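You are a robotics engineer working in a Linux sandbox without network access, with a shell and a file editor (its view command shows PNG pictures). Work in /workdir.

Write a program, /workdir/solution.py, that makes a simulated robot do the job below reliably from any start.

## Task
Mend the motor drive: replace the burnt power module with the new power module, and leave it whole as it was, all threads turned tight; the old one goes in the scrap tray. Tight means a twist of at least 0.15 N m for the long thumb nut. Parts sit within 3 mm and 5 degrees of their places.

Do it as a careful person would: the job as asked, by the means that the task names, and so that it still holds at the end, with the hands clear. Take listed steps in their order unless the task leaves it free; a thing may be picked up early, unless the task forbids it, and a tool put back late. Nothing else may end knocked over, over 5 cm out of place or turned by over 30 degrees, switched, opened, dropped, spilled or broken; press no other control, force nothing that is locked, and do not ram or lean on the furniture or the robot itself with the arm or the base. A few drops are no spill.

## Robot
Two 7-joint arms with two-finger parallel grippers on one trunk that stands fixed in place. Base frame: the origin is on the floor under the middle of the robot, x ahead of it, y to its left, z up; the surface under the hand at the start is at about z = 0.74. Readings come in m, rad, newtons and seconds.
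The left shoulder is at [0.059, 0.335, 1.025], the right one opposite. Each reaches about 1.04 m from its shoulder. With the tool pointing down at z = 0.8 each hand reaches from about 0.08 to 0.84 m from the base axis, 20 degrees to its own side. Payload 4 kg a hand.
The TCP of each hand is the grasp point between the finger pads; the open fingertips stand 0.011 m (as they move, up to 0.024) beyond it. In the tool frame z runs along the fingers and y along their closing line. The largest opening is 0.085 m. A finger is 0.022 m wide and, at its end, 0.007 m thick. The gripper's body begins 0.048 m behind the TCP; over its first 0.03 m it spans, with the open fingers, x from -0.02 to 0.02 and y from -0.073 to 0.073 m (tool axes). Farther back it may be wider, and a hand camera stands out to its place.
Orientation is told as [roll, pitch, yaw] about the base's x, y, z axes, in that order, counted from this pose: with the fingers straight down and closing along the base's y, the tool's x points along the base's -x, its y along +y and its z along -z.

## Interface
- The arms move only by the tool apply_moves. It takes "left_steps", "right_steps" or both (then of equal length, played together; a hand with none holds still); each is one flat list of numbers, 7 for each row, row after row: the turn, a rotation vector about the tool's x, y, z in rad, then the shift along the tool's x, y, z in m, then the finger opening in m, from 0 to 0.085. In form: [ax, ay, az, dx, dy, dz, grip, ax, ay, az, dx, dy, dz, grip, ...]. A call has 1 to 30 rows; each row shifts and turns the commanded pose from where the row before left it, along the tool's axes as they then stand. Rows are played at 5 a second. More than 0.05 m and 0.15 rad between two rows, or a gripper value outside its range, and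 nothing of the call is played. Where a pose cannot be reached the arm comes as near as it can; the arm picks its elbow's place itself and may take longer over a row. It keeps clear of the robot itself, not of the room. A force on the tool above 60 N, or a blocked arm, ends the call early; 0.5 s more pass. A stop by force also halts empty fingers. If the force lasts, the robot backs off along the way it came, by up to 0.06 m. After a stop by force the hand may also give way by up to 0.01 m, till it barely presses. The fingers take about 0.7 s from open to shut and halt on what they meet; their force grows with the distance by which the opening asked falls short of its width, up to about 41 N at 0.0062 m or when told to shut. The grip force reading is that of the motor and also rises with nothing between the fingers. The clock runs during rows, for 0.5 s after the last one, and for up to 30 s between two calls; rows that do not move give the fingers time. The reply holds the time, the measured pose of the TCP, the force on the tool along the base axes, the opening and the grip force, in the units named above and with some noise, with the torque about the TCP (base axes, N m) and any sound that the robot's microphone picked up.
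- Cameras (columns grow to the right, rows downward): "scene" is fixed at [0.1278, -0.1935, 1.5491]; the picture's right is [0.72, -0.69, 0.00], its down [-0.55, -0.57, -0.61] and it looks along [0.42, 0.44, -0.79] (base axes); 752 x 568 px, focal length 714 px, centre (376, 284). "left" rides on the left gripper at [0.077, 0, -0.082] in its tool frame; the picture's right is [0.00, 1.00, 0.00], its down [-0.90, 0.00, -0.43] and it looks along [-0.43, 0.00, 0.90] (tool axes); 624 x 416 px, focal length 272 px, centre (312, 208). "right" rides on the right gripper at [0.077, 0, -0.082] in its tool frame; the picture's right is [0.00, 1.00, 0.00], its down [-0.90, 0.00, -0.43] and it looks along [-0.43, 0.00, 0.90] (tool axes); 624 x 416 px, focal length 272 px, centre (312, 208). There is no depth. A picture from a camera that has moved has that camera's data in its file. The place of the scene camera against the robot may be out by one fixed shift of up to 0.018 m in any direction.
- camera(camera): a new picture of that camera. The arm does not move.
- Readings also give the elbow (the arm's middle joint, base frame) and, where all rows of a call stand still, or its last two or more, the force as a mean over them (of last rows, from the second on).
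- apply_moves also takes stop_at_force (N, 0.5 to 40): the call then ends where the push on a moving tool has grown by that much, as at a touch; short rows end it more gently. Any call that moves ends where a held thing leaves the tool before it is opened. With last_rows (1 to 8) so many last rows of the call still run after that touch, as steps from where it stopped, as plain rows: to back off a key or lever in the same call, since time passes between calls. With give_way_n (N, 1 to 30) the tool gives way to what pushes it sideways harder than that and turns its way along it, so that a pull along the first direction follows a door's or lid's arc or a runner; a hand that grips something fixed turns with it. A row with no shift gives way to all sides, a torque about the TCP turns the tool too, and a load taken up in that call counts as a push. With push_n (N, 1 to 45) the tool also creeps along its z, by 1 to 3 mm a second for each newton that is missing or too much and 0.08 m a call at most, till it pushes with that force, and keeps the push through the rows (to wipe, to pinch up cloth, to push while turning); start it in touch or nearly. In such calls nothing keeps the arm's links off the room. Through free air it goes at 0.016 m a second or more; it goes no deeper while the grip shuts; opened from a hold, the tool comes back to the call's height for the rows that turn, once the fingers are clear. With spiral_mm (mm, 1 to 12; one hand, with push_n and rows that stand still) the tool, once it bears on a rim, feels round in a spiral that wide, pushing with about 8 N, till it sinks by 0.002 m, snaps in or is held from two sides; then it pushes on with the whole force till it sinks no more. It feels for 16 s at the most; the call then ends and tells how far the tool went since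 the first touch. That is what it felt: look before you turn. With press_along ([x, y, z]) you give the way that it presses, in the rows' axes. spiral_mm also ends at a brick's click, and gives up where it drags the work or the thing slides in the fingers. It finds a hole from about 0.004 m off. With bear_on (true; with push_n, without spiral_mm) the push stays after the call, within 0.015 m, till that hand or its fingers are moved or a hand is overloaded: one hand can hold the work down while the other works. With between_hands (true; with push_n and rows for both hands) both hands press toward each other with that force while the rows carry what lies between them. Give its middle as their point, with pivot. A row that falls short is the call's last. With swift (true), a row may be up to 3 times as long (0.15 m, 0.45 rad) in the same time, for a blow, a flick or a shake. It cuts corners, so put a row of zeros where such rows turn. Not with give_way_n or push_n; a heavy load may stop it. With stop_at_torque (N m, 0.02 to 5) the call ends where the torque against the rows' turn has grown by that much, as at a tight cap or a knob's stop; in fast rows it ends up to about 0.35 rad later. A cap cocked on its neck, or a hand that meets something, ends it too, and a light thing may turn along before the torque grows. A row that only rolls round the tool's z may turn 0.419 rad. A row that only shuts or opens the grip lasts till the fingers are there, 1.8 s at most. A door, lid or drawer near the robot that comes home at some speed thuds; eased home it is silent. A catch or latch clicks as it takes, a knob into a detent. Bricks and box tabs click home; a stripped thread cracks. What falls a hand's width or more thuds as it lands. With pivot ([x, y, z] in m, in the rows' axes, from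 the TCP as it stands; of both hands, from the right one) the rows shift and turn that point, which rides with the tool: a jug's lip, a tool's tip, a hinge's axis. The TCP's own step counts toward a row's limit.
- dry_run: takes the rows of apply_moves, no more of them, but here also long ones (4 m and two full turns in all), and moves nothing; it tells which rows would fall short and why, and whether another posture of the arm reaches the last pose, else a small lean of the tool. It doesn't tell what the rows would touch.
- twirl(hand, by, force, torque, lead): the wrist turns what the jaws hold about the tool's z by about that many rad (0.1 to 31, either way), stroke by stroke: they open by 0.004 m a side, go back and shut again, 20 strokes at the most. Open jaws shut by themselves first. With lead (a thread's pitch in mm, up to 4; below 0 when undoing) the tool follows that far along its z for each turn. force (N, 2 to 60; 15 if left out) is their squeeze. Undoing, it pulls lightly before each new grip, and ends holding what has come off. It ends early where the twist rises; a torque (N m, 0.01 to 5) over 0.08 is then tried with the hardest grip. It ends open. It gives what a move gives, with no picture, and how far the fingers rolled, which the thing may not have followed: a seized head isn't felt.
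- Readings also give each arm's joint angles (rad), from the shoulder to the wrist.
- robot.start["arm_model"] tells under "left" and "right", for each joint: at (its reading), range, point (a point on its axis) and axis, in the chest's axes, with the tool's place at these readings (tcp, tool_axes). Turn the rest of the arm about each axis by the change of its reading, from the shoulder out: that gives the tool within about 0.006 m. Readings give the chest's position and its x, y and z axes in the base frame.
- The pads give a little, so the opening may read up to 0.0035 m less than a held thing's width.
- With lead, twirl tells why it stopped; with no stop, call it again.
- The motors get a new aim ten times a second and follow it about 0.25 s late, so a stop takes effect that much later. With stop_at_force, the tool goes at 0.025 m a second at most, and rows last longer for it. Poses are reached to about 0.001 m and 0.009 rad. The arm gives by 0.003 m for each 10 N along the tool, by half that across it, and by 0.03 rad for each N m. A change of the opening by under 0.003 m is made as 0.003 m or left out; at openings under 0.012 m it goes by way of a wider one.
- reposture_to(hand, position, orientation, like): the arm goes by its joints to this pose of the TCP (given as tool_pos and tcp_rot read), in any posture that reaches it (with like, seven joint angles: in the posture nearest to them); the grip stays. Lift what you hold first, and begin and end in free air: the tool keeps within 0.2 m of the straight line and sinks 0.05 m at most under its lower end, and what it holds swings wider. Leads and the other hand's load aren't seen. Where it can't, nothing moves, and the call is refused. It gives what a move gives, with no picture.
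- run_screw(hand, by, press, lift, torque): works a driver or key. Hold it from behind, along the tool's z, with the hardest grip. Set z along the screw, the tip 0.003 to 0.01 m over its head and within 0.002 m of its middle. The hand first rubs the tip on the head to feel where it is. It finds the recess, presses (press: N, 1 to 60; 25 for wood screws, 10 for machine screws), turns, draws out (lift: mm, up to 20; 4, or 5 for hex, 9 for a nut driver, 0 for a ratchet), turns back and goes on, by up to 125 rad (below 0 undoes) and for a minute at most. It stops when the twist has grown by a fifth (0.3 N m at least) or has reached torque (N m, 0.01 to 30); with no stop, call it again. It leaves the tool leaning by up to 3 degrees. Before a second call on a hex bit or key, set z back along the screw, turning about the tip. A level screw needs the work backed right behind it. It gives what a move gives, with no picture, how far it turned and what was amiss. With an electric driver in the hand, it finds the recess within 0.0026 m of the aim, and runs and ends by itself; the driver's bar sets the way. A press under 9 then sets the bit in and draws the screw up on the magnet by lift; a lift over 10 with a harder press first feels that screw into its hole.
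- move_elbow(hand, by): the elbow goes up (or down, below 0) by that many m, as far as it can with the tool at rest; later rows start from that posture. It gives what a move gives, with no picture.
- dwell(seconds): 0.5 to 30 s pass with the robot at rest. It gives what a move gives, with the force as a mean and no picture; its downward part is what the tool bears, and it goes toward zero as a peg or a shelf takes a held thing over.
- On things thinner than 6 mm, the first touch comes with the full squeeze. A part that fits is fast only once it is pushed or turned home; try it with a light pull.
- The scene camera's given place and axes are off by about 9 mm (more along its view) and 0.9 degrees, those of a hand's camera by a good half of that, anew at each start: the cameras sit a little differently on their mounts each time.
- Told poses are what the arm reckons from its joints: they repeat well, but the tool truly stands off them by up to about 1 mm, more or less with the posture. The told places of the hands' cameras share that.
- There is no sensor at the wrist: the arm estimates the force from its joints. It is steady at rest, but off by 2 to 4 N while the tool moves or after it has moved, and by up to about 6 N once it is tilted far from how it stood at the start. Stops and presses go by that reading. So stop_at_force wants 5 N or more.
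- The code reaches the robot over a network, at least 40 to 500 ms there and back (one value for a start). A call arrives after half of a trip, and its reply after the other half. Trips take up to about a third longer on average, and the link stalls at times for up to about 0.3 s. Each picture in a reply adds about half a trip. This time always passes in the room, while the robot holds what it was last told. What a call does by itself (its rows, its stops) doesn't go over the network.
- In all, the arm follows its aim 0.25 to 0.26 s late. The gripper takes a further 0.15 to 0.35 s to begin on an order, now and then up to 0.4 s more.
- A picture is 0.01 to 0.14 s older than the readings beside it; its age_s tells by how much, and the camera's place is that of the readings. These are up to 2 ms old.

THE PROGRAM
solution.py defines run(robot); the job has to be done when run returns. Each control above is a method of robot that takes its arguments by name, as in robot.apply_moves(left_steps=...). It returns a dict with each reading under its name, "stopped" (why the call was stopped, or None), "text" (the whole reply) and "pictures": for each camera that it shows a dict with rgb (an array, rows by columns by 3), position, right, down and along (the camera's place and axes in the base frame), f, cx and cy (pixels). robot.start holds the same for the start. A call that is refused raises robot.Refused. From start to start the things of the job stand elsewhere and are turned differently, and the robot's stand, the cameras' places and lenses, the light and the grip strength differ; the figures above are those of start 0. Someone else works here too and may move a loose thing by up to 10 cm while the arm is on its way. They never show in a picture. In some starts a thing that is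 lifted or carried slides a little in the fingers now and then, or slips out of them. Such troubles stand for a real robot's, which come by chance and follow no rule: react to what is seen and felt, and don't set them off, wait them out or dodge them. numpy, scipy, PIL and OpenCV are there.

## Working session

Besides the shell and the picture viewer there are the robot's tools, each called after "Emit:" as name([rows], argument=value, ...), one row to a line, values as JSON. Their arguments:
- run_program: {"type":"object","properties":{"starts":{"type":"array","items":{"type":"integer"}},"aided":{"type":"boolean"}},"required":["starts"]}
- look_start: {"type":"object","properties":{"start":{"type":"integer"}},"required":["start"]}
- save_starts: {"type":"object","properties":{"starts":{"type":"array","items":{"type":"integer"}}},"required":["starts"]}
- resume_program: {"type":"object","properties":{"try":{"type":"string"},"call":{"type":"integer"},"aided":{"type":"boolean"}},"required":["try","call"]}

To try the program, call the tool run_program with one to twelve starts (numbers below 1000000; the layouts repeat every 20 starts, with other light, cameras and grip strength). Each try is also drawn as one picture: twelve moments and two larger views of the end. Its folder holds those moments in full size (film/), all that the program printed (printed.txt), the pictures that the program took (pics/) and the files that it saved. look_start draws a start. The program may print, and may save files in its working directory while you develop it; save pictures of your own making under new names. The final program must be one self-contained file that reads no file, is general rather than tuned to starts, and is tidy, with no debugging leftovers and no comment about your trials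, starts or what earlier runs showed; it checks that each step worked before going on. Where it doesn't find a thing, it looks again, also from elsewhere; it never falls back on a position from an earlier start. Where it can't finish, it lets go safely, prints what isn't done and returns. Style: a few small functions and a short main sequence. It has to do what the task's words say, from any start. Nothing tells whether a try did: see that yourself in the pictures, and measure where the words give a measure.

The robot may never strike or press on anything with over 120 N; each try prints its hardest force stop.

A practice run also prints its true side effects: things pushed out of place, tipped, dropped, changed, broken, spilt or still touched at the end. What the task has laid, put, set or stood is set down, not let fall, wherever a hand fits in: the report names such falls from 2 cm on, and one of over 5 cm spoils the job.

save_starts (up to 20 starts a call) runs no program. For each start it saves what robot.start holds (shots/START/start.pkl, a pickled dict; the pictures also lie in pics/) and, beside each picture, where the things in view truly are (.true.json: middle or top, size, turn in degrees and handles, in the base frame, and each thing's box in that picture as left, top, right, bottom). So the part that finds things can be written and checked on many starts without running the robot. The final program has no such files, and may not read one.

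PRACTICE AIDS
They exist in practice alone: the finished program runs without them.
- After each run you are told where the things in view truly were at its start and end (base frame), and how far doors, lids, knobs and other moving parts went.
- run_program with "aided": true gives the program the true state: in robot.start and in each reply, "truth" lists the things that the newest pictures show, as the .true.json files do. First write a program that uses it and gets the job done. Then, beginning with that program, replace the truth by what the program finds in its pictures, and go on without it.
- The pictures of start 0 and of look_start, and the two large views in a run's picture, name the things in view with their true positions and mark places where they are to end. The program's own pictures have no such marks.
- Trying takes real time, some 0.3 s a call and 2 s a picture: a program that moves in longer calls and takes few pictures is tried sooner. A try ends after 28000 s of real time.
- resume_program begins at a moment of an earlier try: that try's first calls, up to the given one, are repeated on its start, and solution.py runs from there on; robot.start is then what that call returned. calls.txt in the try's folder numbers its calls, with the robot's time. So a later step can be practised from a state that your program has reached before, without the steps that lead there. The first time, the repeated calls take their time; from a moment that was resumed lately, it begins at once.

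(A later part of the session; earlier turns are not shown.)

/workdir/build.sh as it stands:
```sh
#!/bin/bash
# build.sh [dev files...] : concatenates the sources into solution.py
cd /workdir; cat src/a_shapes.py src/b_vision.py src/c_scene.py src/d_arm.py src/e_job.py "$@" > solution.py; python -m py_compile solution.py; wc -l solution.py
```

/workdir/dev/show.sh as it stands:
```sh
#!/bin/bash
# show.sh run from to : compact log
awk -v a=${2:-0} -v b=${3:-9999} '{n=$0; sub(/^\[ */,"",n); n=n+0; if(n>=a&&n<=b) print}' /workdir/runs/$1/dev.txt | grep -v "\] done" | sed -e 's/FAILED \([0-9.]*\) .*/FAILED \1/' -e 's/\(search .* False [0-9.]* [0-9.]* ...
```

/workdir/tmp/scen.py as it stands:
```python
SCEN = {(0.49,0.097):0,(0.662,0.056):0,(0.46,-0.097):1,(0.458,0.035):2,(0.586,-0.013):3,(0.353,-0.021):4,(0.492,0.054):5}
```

Emit:
run_program(starts=[14,15,16,17,18,19,2], aided=true)

```text
start 14: the program ran to its end; ended at 207 s after 105 calls; force stops 0; side effects: none; picture: runs/014_start14/film.png
truly, at the start (base frame, m): motor drive base middle [0.49, 0.097, 0.764], turned -57.0 degrees; new power module middle [0.595, -0.154, 0.749], turned -85.0 degrees; module cooler middle [0.49, 0.097, 0.788], turned -57.0 degrees; long thumb nut middle [0.466, 0.134, 0.796], turned -57.0 degrees; long thumb nut middle [0.514, 0.06, 0.796], turned -57.0 degrees; burnt power module middle [0.49, 0.097, 0.764], turned -57.0 degrees; scrap top [0.724, 0.209, 0.744], turned -79.0 degrees; yellow patch lead middle [0.564, -0.362, 0.743]; yellow patch plug middle [0.673, -0.338, 0.746], turned -90.0 degrees; radio module middle [0.63, 0.425, 0.749], turned -90.0 degrees; yellow patch plug middle [0.673, -0.386, 0.746], turned -90.0 degrees;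 scrap tray middle [0.724, 0.209, 0.754], turned -79.0 degrees; four-pole plug middle [0.625, 0.485, 0.751], turned -90.0 degrees; clip-in fan middle [0.7, 0.415, 0.749], turned -90.0 degrees; red patch lead middle [0.564, -0.466, 0.743]; red patch plug middle [0.673, -0.442, 0.746], turned -90.0 degrees
truly, at the end (base frame, m): motor drive base middle [0.49, 0.097, 0.764], turned -57.0 degrees; new power module middle [0.54, -0.081, 0.749], turned -62.0 degrees; module cooler middle [0.49, 0.097, 0.788], turned -57.0 degrees; long thumb nut middle [0.466, 0.134, 0.796], turned -57.0 degrees; long thumb nut middle [0.514, 0.06, 0.796], turned -57.0 degrees; burnt power module middle [0.49, 0.097, 0.764], turned -57.0 degrees; scrap top [0.724, 0.209, 0.744], turned -79.0 degrees; red patch lead middle [0.564, -0.466, 0.743]; yellow patch lead middle [0.564, -0.362, 0.743]; four-pole plug middle [0.625, 0.485, 0.751], turned -90.0 degrees; radio module middle [0.63, 0.425, 0.749], turned -90.0 degrees; red patch plug middle [0.673, -0.49, 0.746], turned -90.0 degrees; red patch plug middle [0.673, -0.442, 0.746], turned -90.0 degrees; green patch plug middle [0.673, -0.544, 0.746], turned -90.0 degrees; yellow patch plug middle [0.673, -0.386, 0.746], turned -90.0 degrees; three-pole plug middle [0.69, 0.485, 0.751], turned -90.0 degrees
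[59] mishap the new power module is not where it was
[69] mishap the new power module is not where it was
[79] mishap the new power module is not where it was
[105] Not done: scrap the burnt module.
[105] Not done: put in the new module.
[105] Not done: put back the cooler and tighten its nuts.

start 15: the program ran to its end; ended at 235 s after 127 calls; force stops 0; side effects: none; picture: runs/014_start15/film.png
truly, at the start (base frame, m): motor drive base middle [0.662, 0.056, 0.764], turned -119.0 degrees; new power module middle [0.584, -0.067, 0.749], turned -98.0 degrees; module cooler middle [0.662, 0.056, 0.788], turned -119.0 degrees; long thumb nut middle [0.684, 0.094, 0.796], turned -119.0 degrees; long thumb nut middle [0.641, 0.017, 0.796], turned -119.0 degrees; burnt power module middle [0.662, 0.056, 0.764], turned -119.0 degrees; scrap top [0.539, 0.284, 0.744], turned -80.0 degrees; scrap tray middle [0.539, 0.284, 0.754], turned -80.0 degrees; radio module middle [0.581, 0.475, 0.749], turned -90.0 degrees; clip-in fan middle [0.651, 0.465, 0.749], turned -90.0 degrees; four-pole plug middle [0.576, 0.535, 0.751], turned -90.0 degrees; yellow patch lead middle [0.513, -0.312, 0.743]; yellow patch plug middle [0.622, -0.288, 0.746], turned -90.0 degrees; three-pole plug middle [0.641, 0.535, 0.751], turned -90.0 degrees; yellow patch plug middle [0.622, -0.336, 0.746], turned -90.0 degrees; stub antenna middle [0.696, 0.557, 0.772], turned 90.0 degrees
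truly, at the end (base frame, m): motor drive base middle [0.662, 0.056, 0.764], turned -119.0 degrees; new power module middle [0.519, 0.091, 0.749], turned 62.0 degrees; module cooler middle [0.662, 0.056, 0.788], turned -119.0 degrees; long thumb nut middle [0.684, 0.094, 0.796], turned -119.0 degrees; long thumb nut middle [0.641, 0.017, 0.796], turned -119.0 degrees; scrap top [0.539, 0.284, 0.744], turned -80.0 degrees; red patch lead middle [0.513, -0.416, 0.743]; radio module middle [0.581, 0.475, 0.749], turned -90.0 degrees; four-pole plug middle [0.576, 0.535, 0.751], turned -90.0 degrees; yellow patch lead middle [0.513, -0.312, 0.743]; red patch plug middle [0.622, -0.44, 0.746], turned -90.0 degrees; red patch plug middle [0.622, -0.392, 0.746], turned -90.0 degrees; three-pole plug middle [0.641, 0.535, 0.751], turned -90.0 degrees; clip-in fan middle [0.651, 0.465, 0.749], turned -90.0 degrees; scrap tray middle [0.539, 0.284, 0.754], turned -80.0 degrees; yellow patch plug middle [0.622, -0.336, 0.746], turned -90.0 degrees
[59] mishap the new power module is not where it was
[69] mishap the new power module is not where it was
[79] mishap the new power module is not where it was
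[127] Not done: scrap the burnt module.
[127] Not done: put in the new module.
[127] Not done: put back the cooler and tighten its nuts.

start 16: the program ran to its end; ended at 183 s after 78 calls; force stops 0; side effects: none; picture: runs/014_start16/film.png
truly, at the start (base frame, m): motor drive base middle [0.46, -0.097, 0.764], turned -59.0 degrees; new power module middle [0.547, -0.293, 0.749], turned -85.0 degrees; module cooler middle [0.46, -0.097, 0.788], turned -59.0 degrees; long thumb nut middle [0.438, -0.059, 0.796], turned -59.0 degrees; long thumb nut middle [0.483, -0.135, 0.796], turned -59.0 degrees; burnt power module middle [0.46, -0.097, 0.764], turned -59.0 degrees; scrap top [0.483, 0.1, 0.744], turned -95.0 degrees; scrap tray middle [0.483, 0.1, 0.754], turned -95.0 degrees; yellow patch lead middle [0.464, -0.462, 0.743]; yellow patch plug middle [0.573, -0.438, 0.746], turned -90.0 degrees; yellow patch plug middle [0.573, -0.486, 0.746], turned -90.0 degrees; radio module middle [0.53, 0.325, 0.749], turned -90.0 degrees; red patch plug middle [0.573, -0.542, 0.746], turned -90.0 degrees; red patch lead middle [0.464, -0.566, 0.743]; clip-in fan middle [0.6, 0.315, 0.749], turned -90.0 degrees; four-pole plug middle [0.525, 0.385, 0.751], turned -90.0 degrees
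truly, at the end (base frame, m): motor drive base middle [0.46, -0.097, 0.764], turned -59.0 degrees; new power module middle [0.345, -0.189, 0.749], turned -151.0 degrees; module cooler middle [0.46, -0.097, 0.788], turned -59.0 degrees; long thumb nut middle [0.438, -0.059, 0.796], turned -59.0 degrees; long thumb nut middle [0.483, -0.135, 0.796], turned -59.0 degrees; burnt power module middle [0.46, -0.097, 0.764], turned -59.0 degrees; scrap top [0.483, 0.1, 0.744], turned -95.0 degrees; yellow patch lead middle [0.464, -0.462, 0.743]; red patch lead middle [0.464, -0.566, 0.743]; four-pole plug middle [0.525, 0.385, 0.751], turned -90.0 degrees; node chassis middle [0.55, 0.51, 0.761], turned -90.0 degrees; yellow patch plug middle [0.573, -0.486, 0.746], turned -90.0 degrees; yellow patch plug middle [0.573, -0.438, 0.746], turned -90.0 degrees; red patch plug middle [0.573, -0.542, 0.746], turned -90.0 degrees; red patch plug middle [0.573, -0.59, 0.746], turned -90.0 degrees; radio module middle [0.53, 0.325, 0.749], turned -90.0 degrees
[63] mishap the right arm fell short
[78] Not done: scrap the burnt module.
[78] Not done: put in the new module.
[78] Not done: put back the cooler and tighten its nuts.

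start 17: the program ran to its end; ended at 333 s after 71 calls; force stops 0; side effects: none; picture: runs/014_start17/film.png
truly, at the start (base frame, m): motor drive base middle [0.458, 0.035, 0.764], turned -115.0 degrees; new power module middle [0.518, -0.112, 0.749], turned -57.0 degrees; module cooler middle [0.458, 0.035, 0.788], turned -115.0 degrees; long thumb nut middle [0.477, 0.075, 0.796], turned -115.0 degrees; long thumb nut middle [0.44, -0.005, 0.796], turned -115.0 degrees; burnt power module middle [0.458, 0.035, 0.764], turned -115.0 degrees; scrap top [0.559, 0.248, 0.744], turned -66.0 degrees; scrap tray middle [0.559, 0.248, 0.754], turned -66.0 degrees; radio module middle [0.581, 0.425, 0.749], turned -90.0 degrees; clip-in fan middle [0.651, 0.415, 0.749], turned -90.0 degrees; four-pole plug middle [0.576, 0.485, 0.751], turned -90.0 degrees; yellow patch lead middle [0.513, -0.362, 0.743]; yellow patch plug middle [0.622, -0.338, 0.746], turned -90.0 degrees; three-pole plug middle [0.641, 0.485, 0.751], turned -90.0 degrees; yellow patch plug middle [0.622, -0.386, 0.746], turned -90.0 degrees; stub antenna middle [0.696, 0.507, 0.772], turned 90.0 degrees
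truly, at the end (base frame, m): motor drive base middle [0.458, 0.035, 0.764], turned -114.0 degrees; new power module middle [0.518, -0.112, 0.749], turned -57.0 degrees; module cooler middle [0.458, 0.035, 0.788], turned -114.0 degrees; long thumb nut middle [0.57, -0.009, 0.757], turned -13.0 degrees; long thumb nut middle [0.44, -0.005, 0.796], turned -114.0 degrees; burnt power module middle [0.458, 0.035, 0.764], turned -114.0 degrees; scrap top [0.559, 0.248, 0.744], turned -66.0 degrees; red patch lead middle [0.513, -0.466, 0.743]; four-pole plug middle [0.576, 0.485, 0.751], turned -90.0 degrees; yellow patch lead middle [0.513, -0.362, 0.743]; radio module middle [0.581, 0.425, 0.749], turned -90.0 degrees; three-pole plug middle [0.641, 0.485, 0.751], turned -90.0 degrees; yellow patch plug middle [0.622, -0.386, 0.746], turned -90.0 degrees; node chassis middle [0.6, 0.61, 0.761], turned -90.0 degrees; clip-in fan middle [0.651, 0.415, 0.749], turned -90.0 degrees; yellow patch plug middle [0.622, -0.338, 0.746], turned -90.0 degrees
[47] mishap the thumb nut slipped out of the fingers
[65] mishap the thumb nut slipped out of the fingers
[71] Not done: scrap the burnt module.
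[71] Not done: put in the new module.
[71] Not done: put back the cooler and tighten its nuts.

start 18: the program ran to its end; ended at 374 s after 71 calls; force stops 0; side effects: none; picture: runs/014_start18/film.png
truly, at the start (base frame, m): motor drive base middle [0.586, -0.013, 0.764], turned -154.0 degrees; new power module middle [0.399, -0.155, 0.749], turned -100.0 degrees; module cooler middle [0.586, -0.012, 0.788], turned -154.0 degrees; long thumb nut middle [0.626, 0.007, 0.796], turned -154.0 degrees; long thumb nut middle [0.547, -0.032, 0.796], turned -154.0 degrees; burnt power module middle [0.586, -0.013, 0.764], turned -154.0 degrees; scrap top [0.576, 0.16, 0.744], turned -96.0 degrees; scrap tray middle [0.576, 0.16, 0.754], turned -96.0 degrees; yellow patch plug middle [0.573, -0.338, 0.746], turned -90.0 degrees; radio module middle [0.53, 0.425, 0.749], turned -90.0 degrees; yellow patch lead middle [0.464, -0.362, 0.743]; clip-in fan middle [0.6, 0.415, 0.749], turned -90.0 degrees; yellow patch plug middle [0.573, -0.386, 0.746], turned -90.0 degrees; four-pole plug middle [0.525, 0.485, 0.751], turned -90.0 degrees; red patch plug middle [0.573, -0.442, 0.746], turned -90.0 degrees; three-pole plug middle [0.59, 0.485, 0.751], turned -90.0 degrees
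truly, at the end (base frame, m): motor drive base middle [0.586, -0.013, 0.764], turned -154.0 degrees; new power module middle [0.399, -0.155, 0.749], turned -100.0 degrees; module cooler middle [0.586, -0.013, 0.788], turned -154.0 degrees; long thumb nut middle [0.455, 0.06, 0.757], turned -44.0 degrees; long thumb nut middle [0.547, -0.032, 0.796], turned -154.0 degrees; burnt power module middle [0.586, -0.013, 0.764], turned -154.0 degrees; scrap top [0.576, 0.16, 0.744], turned -96.0 degrees; red patch lead middle [0.464, -0.466, 0.743]; four-pole plug middle [0.525, 0.485, 0.751], turned -90.0 degrees; radio module middle [0.53, 0.425, 0.749], turned -90.0 degrees; yellow patch lead middle [0.464, -0.362, 0.743]; red patch plug middle [0.573, -0.49, 0.746], turned -90.0 degrees; red patch plug middle [0.573, -0.442, 0.746], turned -90.0 degrees; green patch plug middle [0.573, -0.544, 0.746], turned -90.0 degrees; three-pole plug middle [0.59, 0.485, 0.751], turned -90.0 degrees; yellow patch plug middle [0.573, -0.386, 0.746], turned -90.0 degrees
[47] mishap the thumb nut slipped out of the fingers
[65] mishap the thumb nut slipped out of the fingers
[71] Not done: scrap the burnt module.
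[71] Not done: put in the new module.
[71] Not done: put back the cooler and tighten its nuts.

start 19: the program ran to its end; ended at 667 s after 230 calls; force stops 0; side effects: none; picture: runs/014_start19/film.png
truly, at the start (base frame, m): motor drive base middle [0.353, -0.021, 0.764], turned -114.0 degrees; new power module middle [0.336, -0.197, 0.749], turned -103.0 degrees; module cooler middle [0.353, -0.021, 0.788], turned -114.0 degrees; long thumb nut middle [0.371, 0.019, 0.796], turned -114.0 degrees; long thumb nut middle [0.336, -0.061, 0.796], turned -114.0 degrees; scrap top [0.591, 0.028, 0.744], turned -100.0 degrees; clip-in fan middle [0.55, 0.365, 0.749], turned -90.0 degrees; radio module middle [0.48, 0.375, 0.749], turned -90.0 degrees; scrap tray middle [0.591, 0.028, 0.754], turned -100.0 degrees; four-pole plug middle [0.475, 0.435, 0.751], turned -90.0 degrees; three-pole plug middle [0.54, 0.435, 0.751], turned -90.0 degrees; stub antenna middle [0.595, 0.457, 0.772], turned 90.0 degrees; yellow patch plug middle [0.523, -0.388, 0.746], turned -90.0 degrees; yellow patch lead middle [0.414, -0.412, 0.743]; yellow patch plug middle [0.523, -0.436, 0.746], turned -90.0 degrees; brass thumb nut middle [0.595, 0.495, 0.755], turned 90.0 degrees
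truly, at the end (base frame, m): motor drive base middle [0.353, -0.02, 0.764], turned -113.0 degrees; new power module middle [0.336, -0.197, 0.749], turned -103.0 degrees; module cooler middle [0.353, -0.02, 0.788], turned -113.0 degrees; long thumb nut middle [0.478, -0.062, 0.752], turned -45.0 degrees; long thumb nut middle [0.336, -0.061, 0.796], turned -113.0 degrees; burnt power module middle [0.353, -0.02, 0.764], turned -113.0 degrees; scrap top [0.591, 0.028, 0.744], turned -100.0 degrees; four-pole plug middle [0.475, 0.435, 0.751], turned -90.0 degrees; red patch lead middle [0.414, -0.516, 0.743]; yellow patch lead middle [0.414, -0.412, 0.743]; red patch plug middle [0.523, -0.492, 0.746], turned -90.0 degrees; yellow patch plug middle [0.523, -0.436, 0.746], turned -90.0 degrees; radio module middle [0.48, 0.375, 0.749], turned -90.0 degrees; red patch plug middle [0.523, -0.54, 0.746], turned -90.0 degrees; node chassis middle [0.5, 0.56, 0.761], turned -90.0 degrees; three-pole plug middle [0.54, 0.435, 0.751], turned -90.0 degrees
[47] mishap the thumb nut slipped out of the fingers
[80] mishap the thumb nut is not where it was
[90] mishap the thumb nut is not where it was
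[100] mishap the thumb nut is not where it was
[110] mishap the thumb nut is not where it was
[120] mishap the thumb nut is not where it was
[130] mishap the thumb nut is not where it was
[140] mishap the thumb nut is not where it was
[148] mishap the thumb nut is not where it was
[158] mishap the thumb nut is not where it was
[168] mishap the thumb nut is not where it was
[178] mishap the thumb nut is not where it was
[188] mishap the thumb nut is not where it was
[198] mishap the thumb nut is not where it was
[208] mishap the thumb nut is not where it was
[218] mishap the thumb nut is not where it was
[228] mishap the thumb nut is not where it was
[230] Not done: scrap the burnt module.
[230] Not done: put in the new module.
[230] Not done: put back the cooler and tighten its nuts.

start 2: the program ran to its end; ended at 324 s after 53 calls; force stops 0; side effects: none; picture: runs/014_start2/film.png
truly, at the start (base frame, m): motor drive base middle [0.492, 0.054, 0.764], turned -99.0 degrees; new power module middle [0.477, -0.08, 0.749], turned -78.0 degrees; module cooler middle [0.492, 0.054, 0.788], turned -99.0 degrees; long thumb nut middle [0.499, 0.097, 0.796], turned -99.0 degrees; long thumb nut middle [0.485, 0.011, 0.796], turned -99.0 degrees; scrap top [0.465, 0.264, 0.744], turned -102.0 degrees; scrap tray middle [0.465, 0.264, 0.754], turned -102.0 degrees; radio module middle [0.48, 0.475, 0.749], turned -90.0 degrees; clip-in fan middle [0.55, 0.465, 0.749], turned -90.0 degrees; four-pole plug middle [0.475, 0.535, 0.751], turned -90.0 degrees; three-pole plug middle [0.54, 0.535, 0.751], turned -90.0 degrees; yellow patch plug middle [0.523, -0.288, 0.746], turned -90.0 degrees; yellow patch lead middle [0.413, -0.312,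 0.743]; stub antenna middle [0.595, 0.557, 0.772], turned 90.0 degrees; yellow patch plug middle [0.523, -0.336, 0.746], turned -90.0 degrees; motor drive leaflet middle [0.795, 0.045, 0.873], turned -86.0 degrees
truly, at the end (base frame, m): motor drive base middle [0.491, 0.055, 0.764], turned -99.0 degrees; new power module middle [0.477, -0.08, 0.749], turned -78.0 degrees; module cooler middle [0.491, 0.055, 0.788], turned -99.0 degrees; long thumb nut middle [0.487, 0.097, 0.797], turned -22.0 degrees; long thumb nut middle [0.485, 0.011, 0.796], turned -99.0 degrees; scrap top [0.465, 0.264, 0.744], turned -102.0 degrees; radio module middle [0.48, 0.475, 0.749], turned -90.0 degrees; four-pole plug middle [0.475, 0.535, 0.751], turned -90.0 degrees; red patch lead middle [0.414, -0.416, 0.743]; green patch plug middle [0.523, -0.494, 0.746], turned -90.0 degrees; red patch plug middle [0.523, -0.44, 0.746], turned -90.0 degrees; three-pole plug middle [0.54, 0.535, 0.751], turned -90.0 degrees; clip-in fan middle [0.55, 0.465, 0.749], turned -90.0 degrees; red patch plug middle [0.523, -0.392, 0.746], turned -90.0 degrees; stub antenna middle [0.595, 0.557, 0.772], turned 90.0 degrees; yellow patch plug middle [0.523, -0.336, 0.746], turned -90.0 degrees
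[47] mishap the thumb nut slipped out of the fingers
[51] Stopped: there is no way to move the thumb nut.
[53] Not done: scrap the burnt module.
[53] Not done: put in the new module.
[53] Not done: put back the cooler and tighten its nuts.
```

```bash
cd /workdir; dev/show.sh 014_start14 29 72 170; echo; dev/show.sh 014_start16 29 80 210
```

```text
[ 29 84.7] search new pm True 0.56 1.8s err [-0.1 0.1 0.5] yaw 0.5(-85) tilt 0.0/0
[ 29 84.7] TIP new pm right [ 0.4 -0.1 0.7]
[ 32 92.1] f new pm 0.59 err [-0.1 0.2 0.5] yaw 0.5(-85) tilt 0.0/0
[ 34 93.6] f new pm 0.58 err [0. 0.7 0.5] yaw 0.3(-85) tilt 0.0/0
[ 36 95.9] f new pm 0.48 err [-0.3 0.9 0.5] yaw 0.5(-85) tilt 0.0/0
[ 40 100.0] f new pm 0.56 err [-0.3 -1.6 1.2] yaw 0.6(-85) tilt 0.2/0 held [ -8.6 0.4 -26. ] lean 30.0
[ 43 109.3] f new pm 0.52 err [ 0.9 -0.2 0.6] yaw 91.9(32) tilt 90.1/90 held [ -8.5 0.2 -25.9] lean 30.0
[ 45 110.8] f new pm 0.52 err [ 0.1 -0.5 0.7] yaw 78.7(45) tilt 90.0/90 held [ -8.5 0.2 -26. ] lean 30.0
[ 46 113.3] am right [0.4487, -0.093, 0.7759] [0.005, 1.047, -0.979] F [-1.9, 1.0, 0.0] w 0.0367 q [-0.6 1.8 -1.5 1.5 0.7 1.2 1.5] stopped in row 8 (right hand): force as
[ 47 113.3] f new pm 0.49 err [ 0.2 -0.6 0.8] yaw 86.7(37) tilt 90.1/90 held [ -8.5 0.2 -25.9] lean 30.0
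[ 52 121.6] search new pm True 0.56 2.0s err [-0. 0.3 -0.2] yaw 0.4(124) tilt 90.0/90
[ 52 121.6] TIP new pm right [ 0.5 -0.1 0.7]
[ 55 128.4] f new pm 0.55 err [-0.7 0.5 -0.2] yaw -0.2(124) tilt 90.0/90
[ 57 129.9] f new pm 0.52 err [-0.9 1. -0.2] yaw -0.9(124) tilt 90.0/90
[ 59 132.5] f new pm FAILED 0.16
[ 59 132.5] PRINT mishap the new pm is not where it was
[ 59 132.5] STEP recover []
[ 62 138.1] search new pm True 0.53 1.9s err [-0.1 -0. -0.2] yaw 0.4(124) tilt 90.0/90
[ 62 138.1] TIP new pm right [ 0.5 -0.1 0.7]
[ 65 144.9] f new pm 0.55 err [-0.6 0.4 -0.2] yaw -0.0(124) tilt 90.0/90
[ 67 146.4] f new pm 0.52 err [-0.8 0.7 -0.2] yaw -0.9(124) tilt 90.0/90
[ 69 148.9] f new pm FAILED 0.16
[ 69 148.9] PRINT mishap the new pm is not where it was
[ 69 148.9] STEP recover []
[ 72 154.4] search new pm True 0.53 1.7s err [-0.2 0.3 -0.2] yaw 1.0(124) tilt 90.0/90
[ 72 154.4] TIP new pm right [ 0.5 -0.1 0.7]

[ 29 87.8] search new pm True 0.38 1.9s err [ 0.3 -0.7 0.5] yaw -0.0(-85) tilt 0.0/0
[ 29 87.8] TIP no way
[ 29 87.8] TIP new pm right [ 0.3 -0.2 0.7]
[ 32 93.7] f new pm 0.56 err [-0.2 -1. 0.5] yaw -0.6(-85) tilt 0.0/0
[ 34 96.6] f new pm 0.57 err [-0.5 -0.9 0.5] yaw -0.8(-85) tilt 0.0/0
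[ 36 99.5] f new pm 0.43 err [-1.1 -0.4 0.5] yaw -1.9(-85) tilt 0.0/0
[ 40 105.2] f new pm 0.57 err [ 2.1 -0. 0.6] yaw -1.6(-85) tilt 0.1/0 held [ -9.6 -0. -22. ] lean 30.2
[ 42 112.2] f new pm 0.49 err [ 1. -1.8 1.7] yaw 141.9(29) tilt 90.3/90 held [ -9.4 -0.2 -22.1] lean 30.2
[ 44 114.5] f new pm 0.44 err [ 0.3 -0.6 1.1] yaw -99.1(29) tilt 90.0/90 held [ -9.1 -0.1 -22.5] lean 30.2
[ 45 117.5] am right [0.3464, -0.19, 0.7641] [-0.026, 1.045, -1.085] F [2.6, -0.6, 4.4] w 0.0588 q [-0.9 1.6 -1.2 1.9 0.5 1. 1.7] stopped in row 7 (right hand): force as much as was asked; the commanded pose no
[ 46 117.5] f new pm 0.44 err [-0. -0.9 2.1] yaw -103.6(29) tilt 90.1/90 held [ -9.5 -0.2 -21.9] lean 30.2
[ 51 127.1] search new pm True 0.57 2.0s err [-0.1 -0.9 0.3] yaw 179.1(29) tilt 90.0/90
[ 51 127.1] STEP set_aside ['new pm']
[ 54 135.3] f new pm 0.55 err [-0.4 -0.8 0.3] yaw 179.0(29) tilt 90.0/90
[ 56 137.5] f new pm 0.55 err [-0.1 -1.3 0.3] yaw 178.7(29) tilt 90.0/90
[ 58 140.4] f new pm 0.51 err [-0.1 -1.2 0.3] yaw 178.4(29) tilt 90.0/90
[ 62 146.1] f new pm 0.50 err [ 0.6 -0.7 -0.4] yaw 131.4(29) tilt 89.9/90 held [ 10.6 0.5 -18.1] lean -59.8
[ 63 154.6] am right [0.3462, -0.1865, 0.8151] [-0.008, 0.347, -2.463] F [-0.5, 0.1, 0.5] w 0.0585 q [-0.5 1. -1.5 2.5 1.7 1. -1.4] right hand out of reach, approached as far as the arm can: row 20 (row 20: joi
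[ 63 154.6] PRINT mishap the right arm fell short
[ 63 154.6] STEP recover []
[ 64 156.2] STEP set_aside ['new pm']
[ 65 156.2] f new pm 0.48 err [ 0.9 -0.4 0.7] yaw 178.9(130) tilt 39.9/40 held [ 10.6 0.5 -18.1] lean -59.8
[ 67 160.3] f new pm 0.48 err [-0.7 0.5 1.1] yaw 179.2(-150) tilt 40.2/40 held [ 10.6 0.5 -18. ] lean -59.8
[ 69 162.4] f new pm 0.48 err [-0.1 0.5 0.9] yaw 178.9(-150) tilt 39.9/40 held [ 10.5 0.5 -18. ] lean -59.8
[ 70 165.4] am right [0.3414, -0.182, 0.7703] [-0.009, 0.349, -1.066] F [1.1, -1.3, 1.9] w 0.0585 q [-0.6 1.5 -1.6 2.2 1.3 1.3 0.6] stopped in row 8 (right hand): force as much as was asked; the commanded pose 
[ 71 165.4] f new pm 0.46 err [-0.4 0.9 1.2] yaw 178.9(-150) tilt 39.9/40 held [ 10.6 0.5 -18. ] lean -59.8
[ 76 174.2] search new pm True 0.53 1.8s err [ 0.3 -0.7 0.5] yaw -0.2(-151) tilt 0.0/0
[ 78 182.4] reposture_to right [0.4203, -0.4799, 1.0005] [0.002, 0.002, 2.756] F [0.5, 0.9, 0.9] w 0.0792 q [-0.5 0.2 -0.1 1.7 0. 1.2 -0. ] 
[ 78 182.4] PRINT Not done: scrap the burnt module.
[ 78 182.4] PRINT Not done: put in the new module.
[ 78 182.4] PRINT Not done: put back the cooler and tighten its nuts.
[ 78 182.4] END cpu 29.939335585
```

```bash
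cd /workdir && dev/show.sh 014_start19 44 92 170; echo;  dev/show.sh 014_start2 44 92 170; cat dev/replay.py
```

```text
[ 44 301.0] f thumb nut 0.50 err [-0.2 -0.5 -0.6] tilt 0.3/0 held [ -0. 0.3 -45.1] lean -0.0
[ 45 303.2] DROP thumb nut [390.1 2.2 812.7]
[ 47 306.3] PRINT mishap the thumb nut slipped out of the fingers
[ 47 306.3] STEP recover []
[ 51 315.6] seat thumb nut 0.00 (0.00) err [33.7 81. 2.3] tilt 0.0/0
[ 51 315.6] search thumb nut True 0.48 1.7s err [-0.2 -0.2 0.6] tilt 90.0/90
[ 51 315.6] STEP set_aside ['thumb nut']
[ 54 325.3] f thumb nut 0.49 err [0.4 0.3 0.6] tilt 90.0/90
[ 56 327.6] f thumb nut 0.48 err [0.5 0.4 0.6] tilt 90.0/90
[ 58 330.8] f thumb nut 0.36 err [0.8 0.4 0.6] tilt 90.0/90
[ 62 336.5] f thumb nut 0.42 err [-0.1 -0.1 0.2] tilt 90.0/90 held [-27.4 0.4 -18. ] lean 89.8
[ 64 339.2] f thumb nut 0.44 err [-0.2 0.1 -0.3] tilt 89.9/90 held [-27.3 0.4 -18.1] lean 89.9
[ 66 341.5] f thumb nut 0.41 err [-0.5 0.1 -0.5] tilt 90.0/90 held [-27.4 0.4 -18. ] lean 89.9
[ 67 345.2] am left [0.4707, -0.0692, 0.7693] [-0.009, 0.002, -2.349] F [-1.0, 1.4, 2.0] w 0.0232 q [ 1. 1. 0.5 1.4 -0.5 1. -1.2] stopped in row 10 (left hand): force as 
[ 68 345.2] f thumb nut FAILED 0.34
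[ 73 353.4] seat thumb nut 0.00 (0.00) err [33.7 81. 2.3] tilt 0.0/0
[ 73 353.4] search thumb nut True 0.44 1.7s err [ 0.1 -0.4 0.6] tilt 90.0/90
[ 73 353.4] STEP set_aside ['thumb nut']
[ 76 361.8] f thumb nut 0.55 err [-1.5 -1.1 0.6] tilt 90.0/90
[ 78 364.1] f thumb nut 0.48 err [-1.9 -1.4 0.6] tilt 90.0/90
[ 80 367.2] f thumb nut FAILED 0.31
[ 80 367.2] PRINT mishap the thumb nut is not where it was
[ 80 367.2] STEP recover []
[ 83 374.0] seat thumb nut 0.00 (0.00) err [33.7 81. 2.3] tilt 0.0/0
[ 83 374.0] search thumb nut True 0.45 1.7s err [-0. -0.3 0.6] tilt 90.0/90
[ 83 374.0] STEP set_aside ['thumb nut']
[ 86 382.1] f thumb nut 0.54 err [-1.3 -0.9 0.6] tilt 90.0/90
[ 88 384.3] f thumb nut 0.50 err [-2. -1.6 0.6] tilt 90.0/90
[ 90 387.5] f thumb nut FAILED 0.33
[ 90 387.5] PRINT mishap the thumb nut is not where it was
[ 90 387.5] STEP recover []

[ 44 289.9] f thumb nut 0.52 err [ 0.4 -0.7 -0.6] tilt 0.7/0 held [ 0.6 -0.6 -45.9] lean 0.0
[ 45 291.3] DROP thumb nut [488.9 96.9 811.2]
[ 47 293.9] PRINT mishap the thumb nut slipped out of the fingers
[ 47 293.9] STEP recover []
[ 51 302.4] seat thumb nut 0.11 (0.11) err [11.6 0.5 1.3] tilt 0.0/0
[ 51 302.4] search thumb nut True 0.53 2.0s err [-3.6 1.7 -4. ] tilt 8.4/0
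[ 51 302.4] STEP set_aside ['thumb nut']
[ 51 302.4] PRINT Stopped: there is no way to move the thumb nut.
[ 53 324.4] reposture_to left [0.4194, 0.4802, 1.0] [0.0, 0.001, -2.76] F [-1.0, -0.1, 0.5] w 0.02 q [-0.5 0.2 -0.1 1.7 0. 1.2 -0. ] 
[ 53 324.4] PRINT Not done: scrap the burnt module.
[ 53 324.4] PRINT Not done: put in the new module.
[ 53 324.4] PRINT Not done: put back the cooler and tighten its nuts.
[ 53 324.4] END cpu 40.840246716
"""Replays logged refit/search calls on the real pictures."""
import sys,pickle,json,glob,os; sys.path[:0]=['/workdir']
import solution as S
from solution import *
S.say=lambda *a:None
import builtins; print=builtins.print
def entries(run): return pickle.load(open(f'/workdir/runs/{run}/log.pkl','rb'))
def picture(run,n,side=None):
    fs=sorted(glob.glob(f'/workdir/runs/{run}/pics/*.png'),key=lambda f:int(os.path.basename(f).split('_')[0])); fs=[f for f in fs if 'scene' not in f]
    if not n: return fs[:2]
    cams=[int(l.split()[0]) for l in open(f'/workdir/runs/{run}/calls.txt') if l.split()[-1]=='camera']
    return [fs[2+cams.index(n)]]
class Hand: pass
def load(run,e):
    best=None
    for f in picture(run,e['n']):
        j=json.load(open(f[:-4]+'.json')); j['rgb']=cv2.imread(f)[...,::-1]
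        d=norm(np.array(j['position'])-e['hand'][:3,3])
        if best is None or d<best[0]: best=(d,j)
    view=View(best[1],(hand_shape(e['width']),e['hand']),e['mount'].copy())
    sc=Scene(); h=Hand(); h.pose=e['hand']; by={t.name:t for t in sc.things[:2]}
    for t,(name,local,lost,car) in zip(sc.things,e['state']): t.local,t.lost,t.carrier=local,lost,(by.get(car,h) if car else None)
    return sc,sc.things[e['i']],view
def draw(view,bodies,others=(),K=3,crop=True,gain=1):
    im=cv2.resize(np.uint8(np.clip(view.rgb*gain,0,255)),None,fx=K,fy=K,interpolation=cv2.INTER_CUBIC)
    P,N=view.edges(bodies,others); px=view.pixels(P); off,w=view.matches(px,N,0.7)
    for p,s in zip(px,w): cv2.circle(im,tuple(np.int32((p+.5)*K)),1,(int(255*(1-s)),int(255*s),255*int(s<.2)),-1)
    if crop and len(px):
        lo=np.maximum(np.int32((px.min(0)-15)*K),0); hi=np.int32((px.max(0)+15)*K); im=im[lo[1]:hi[1],lo[0]:hi[0]]
    return im[...,::-1]
def sheet(ims,out,cols=2,size=(640,480)):
    tiles=[]
    for im in ims:
        s=min(size[0]/im.shape[1],size[1]/im.shape[0]); r=cv2.resize(im,None,fx=s,fy=s,interpolation=cv2.INTER_AREA); t=np.zeros((size[1],size[0],3),np.uint8); t[:r.shape[0],:r.shape[1]]=r[:size[1],:size[0]]; tiles.append(t)
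    while len(tiles)%cols: tiles.append(tiles[0]*0)
    cv2.imwrite(out,np.vstack([np.hstack(tiles[i:i+cols]) for i in range(0,len(tiles),cols)]))
if __name__=='__main__':
    ims=[]
    for spec in sys.argv[1:]:
        run,n,i=spec.split(':'); e=[e for e in entries(run) if e['n']==int(n) and e['i']==int(i)][0]; sc,t,v=load(run,e)
        s,T=sc.examine(t,t.pose,v,*(e['args'] or (ON_BENCH,))); print(spec,t.name,round(s,2)); ims.append(draw(v,[(t.shape,T)],sc.around(t),gain=float(os.environ.get('GAIN',1))))
    sheet(ims,'/workdir/tmp/r.png')
```

```bash
cd /workdir && ./build.sh src/z_dev.py && cd dev && python replay.py 014_start14:57:2 014_start14:59:2 014_start19:51:5 014_start19:54:5 014_start19:80:5 014_start2:51:5; grep -n "out of reach" -A3 ../runs/014_start16/dev.txt | cut -c1-600
```

```text
1145 solution.py
014_start14:57:2 new power module 0.52
014_start14:59:2 new power module 0.16
014_start19:51:5 thumb nut 0.0
014_start19:54:5 thumb nut 0.49
014_start19:80:5 thumb nut 0.29
014_start2:51:5 thumb nut 0.1
39:[ 63  154.6]    apply_moves right  [0.3462, -0.1865, 0.8151] [-0.008, 0.347, -2.463] F [-0.5, 0.1, 0.5] w 0.0585 q [-0.5  1.  -1.5  2.5  1.7  1.  -1.4]  right hand out of reach, approached as far as the arm can: row 20 (row 20: joint 4 at its end (1 is at the shoulder); short by 0.002 m and 0.105 rad)
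40-[ 63  154.6] PRINT mishap the right arm fell short
41-[ 63  154.6] STEP recover []
42-[ 64  156.2] STEP set_aside ['new power module']
```

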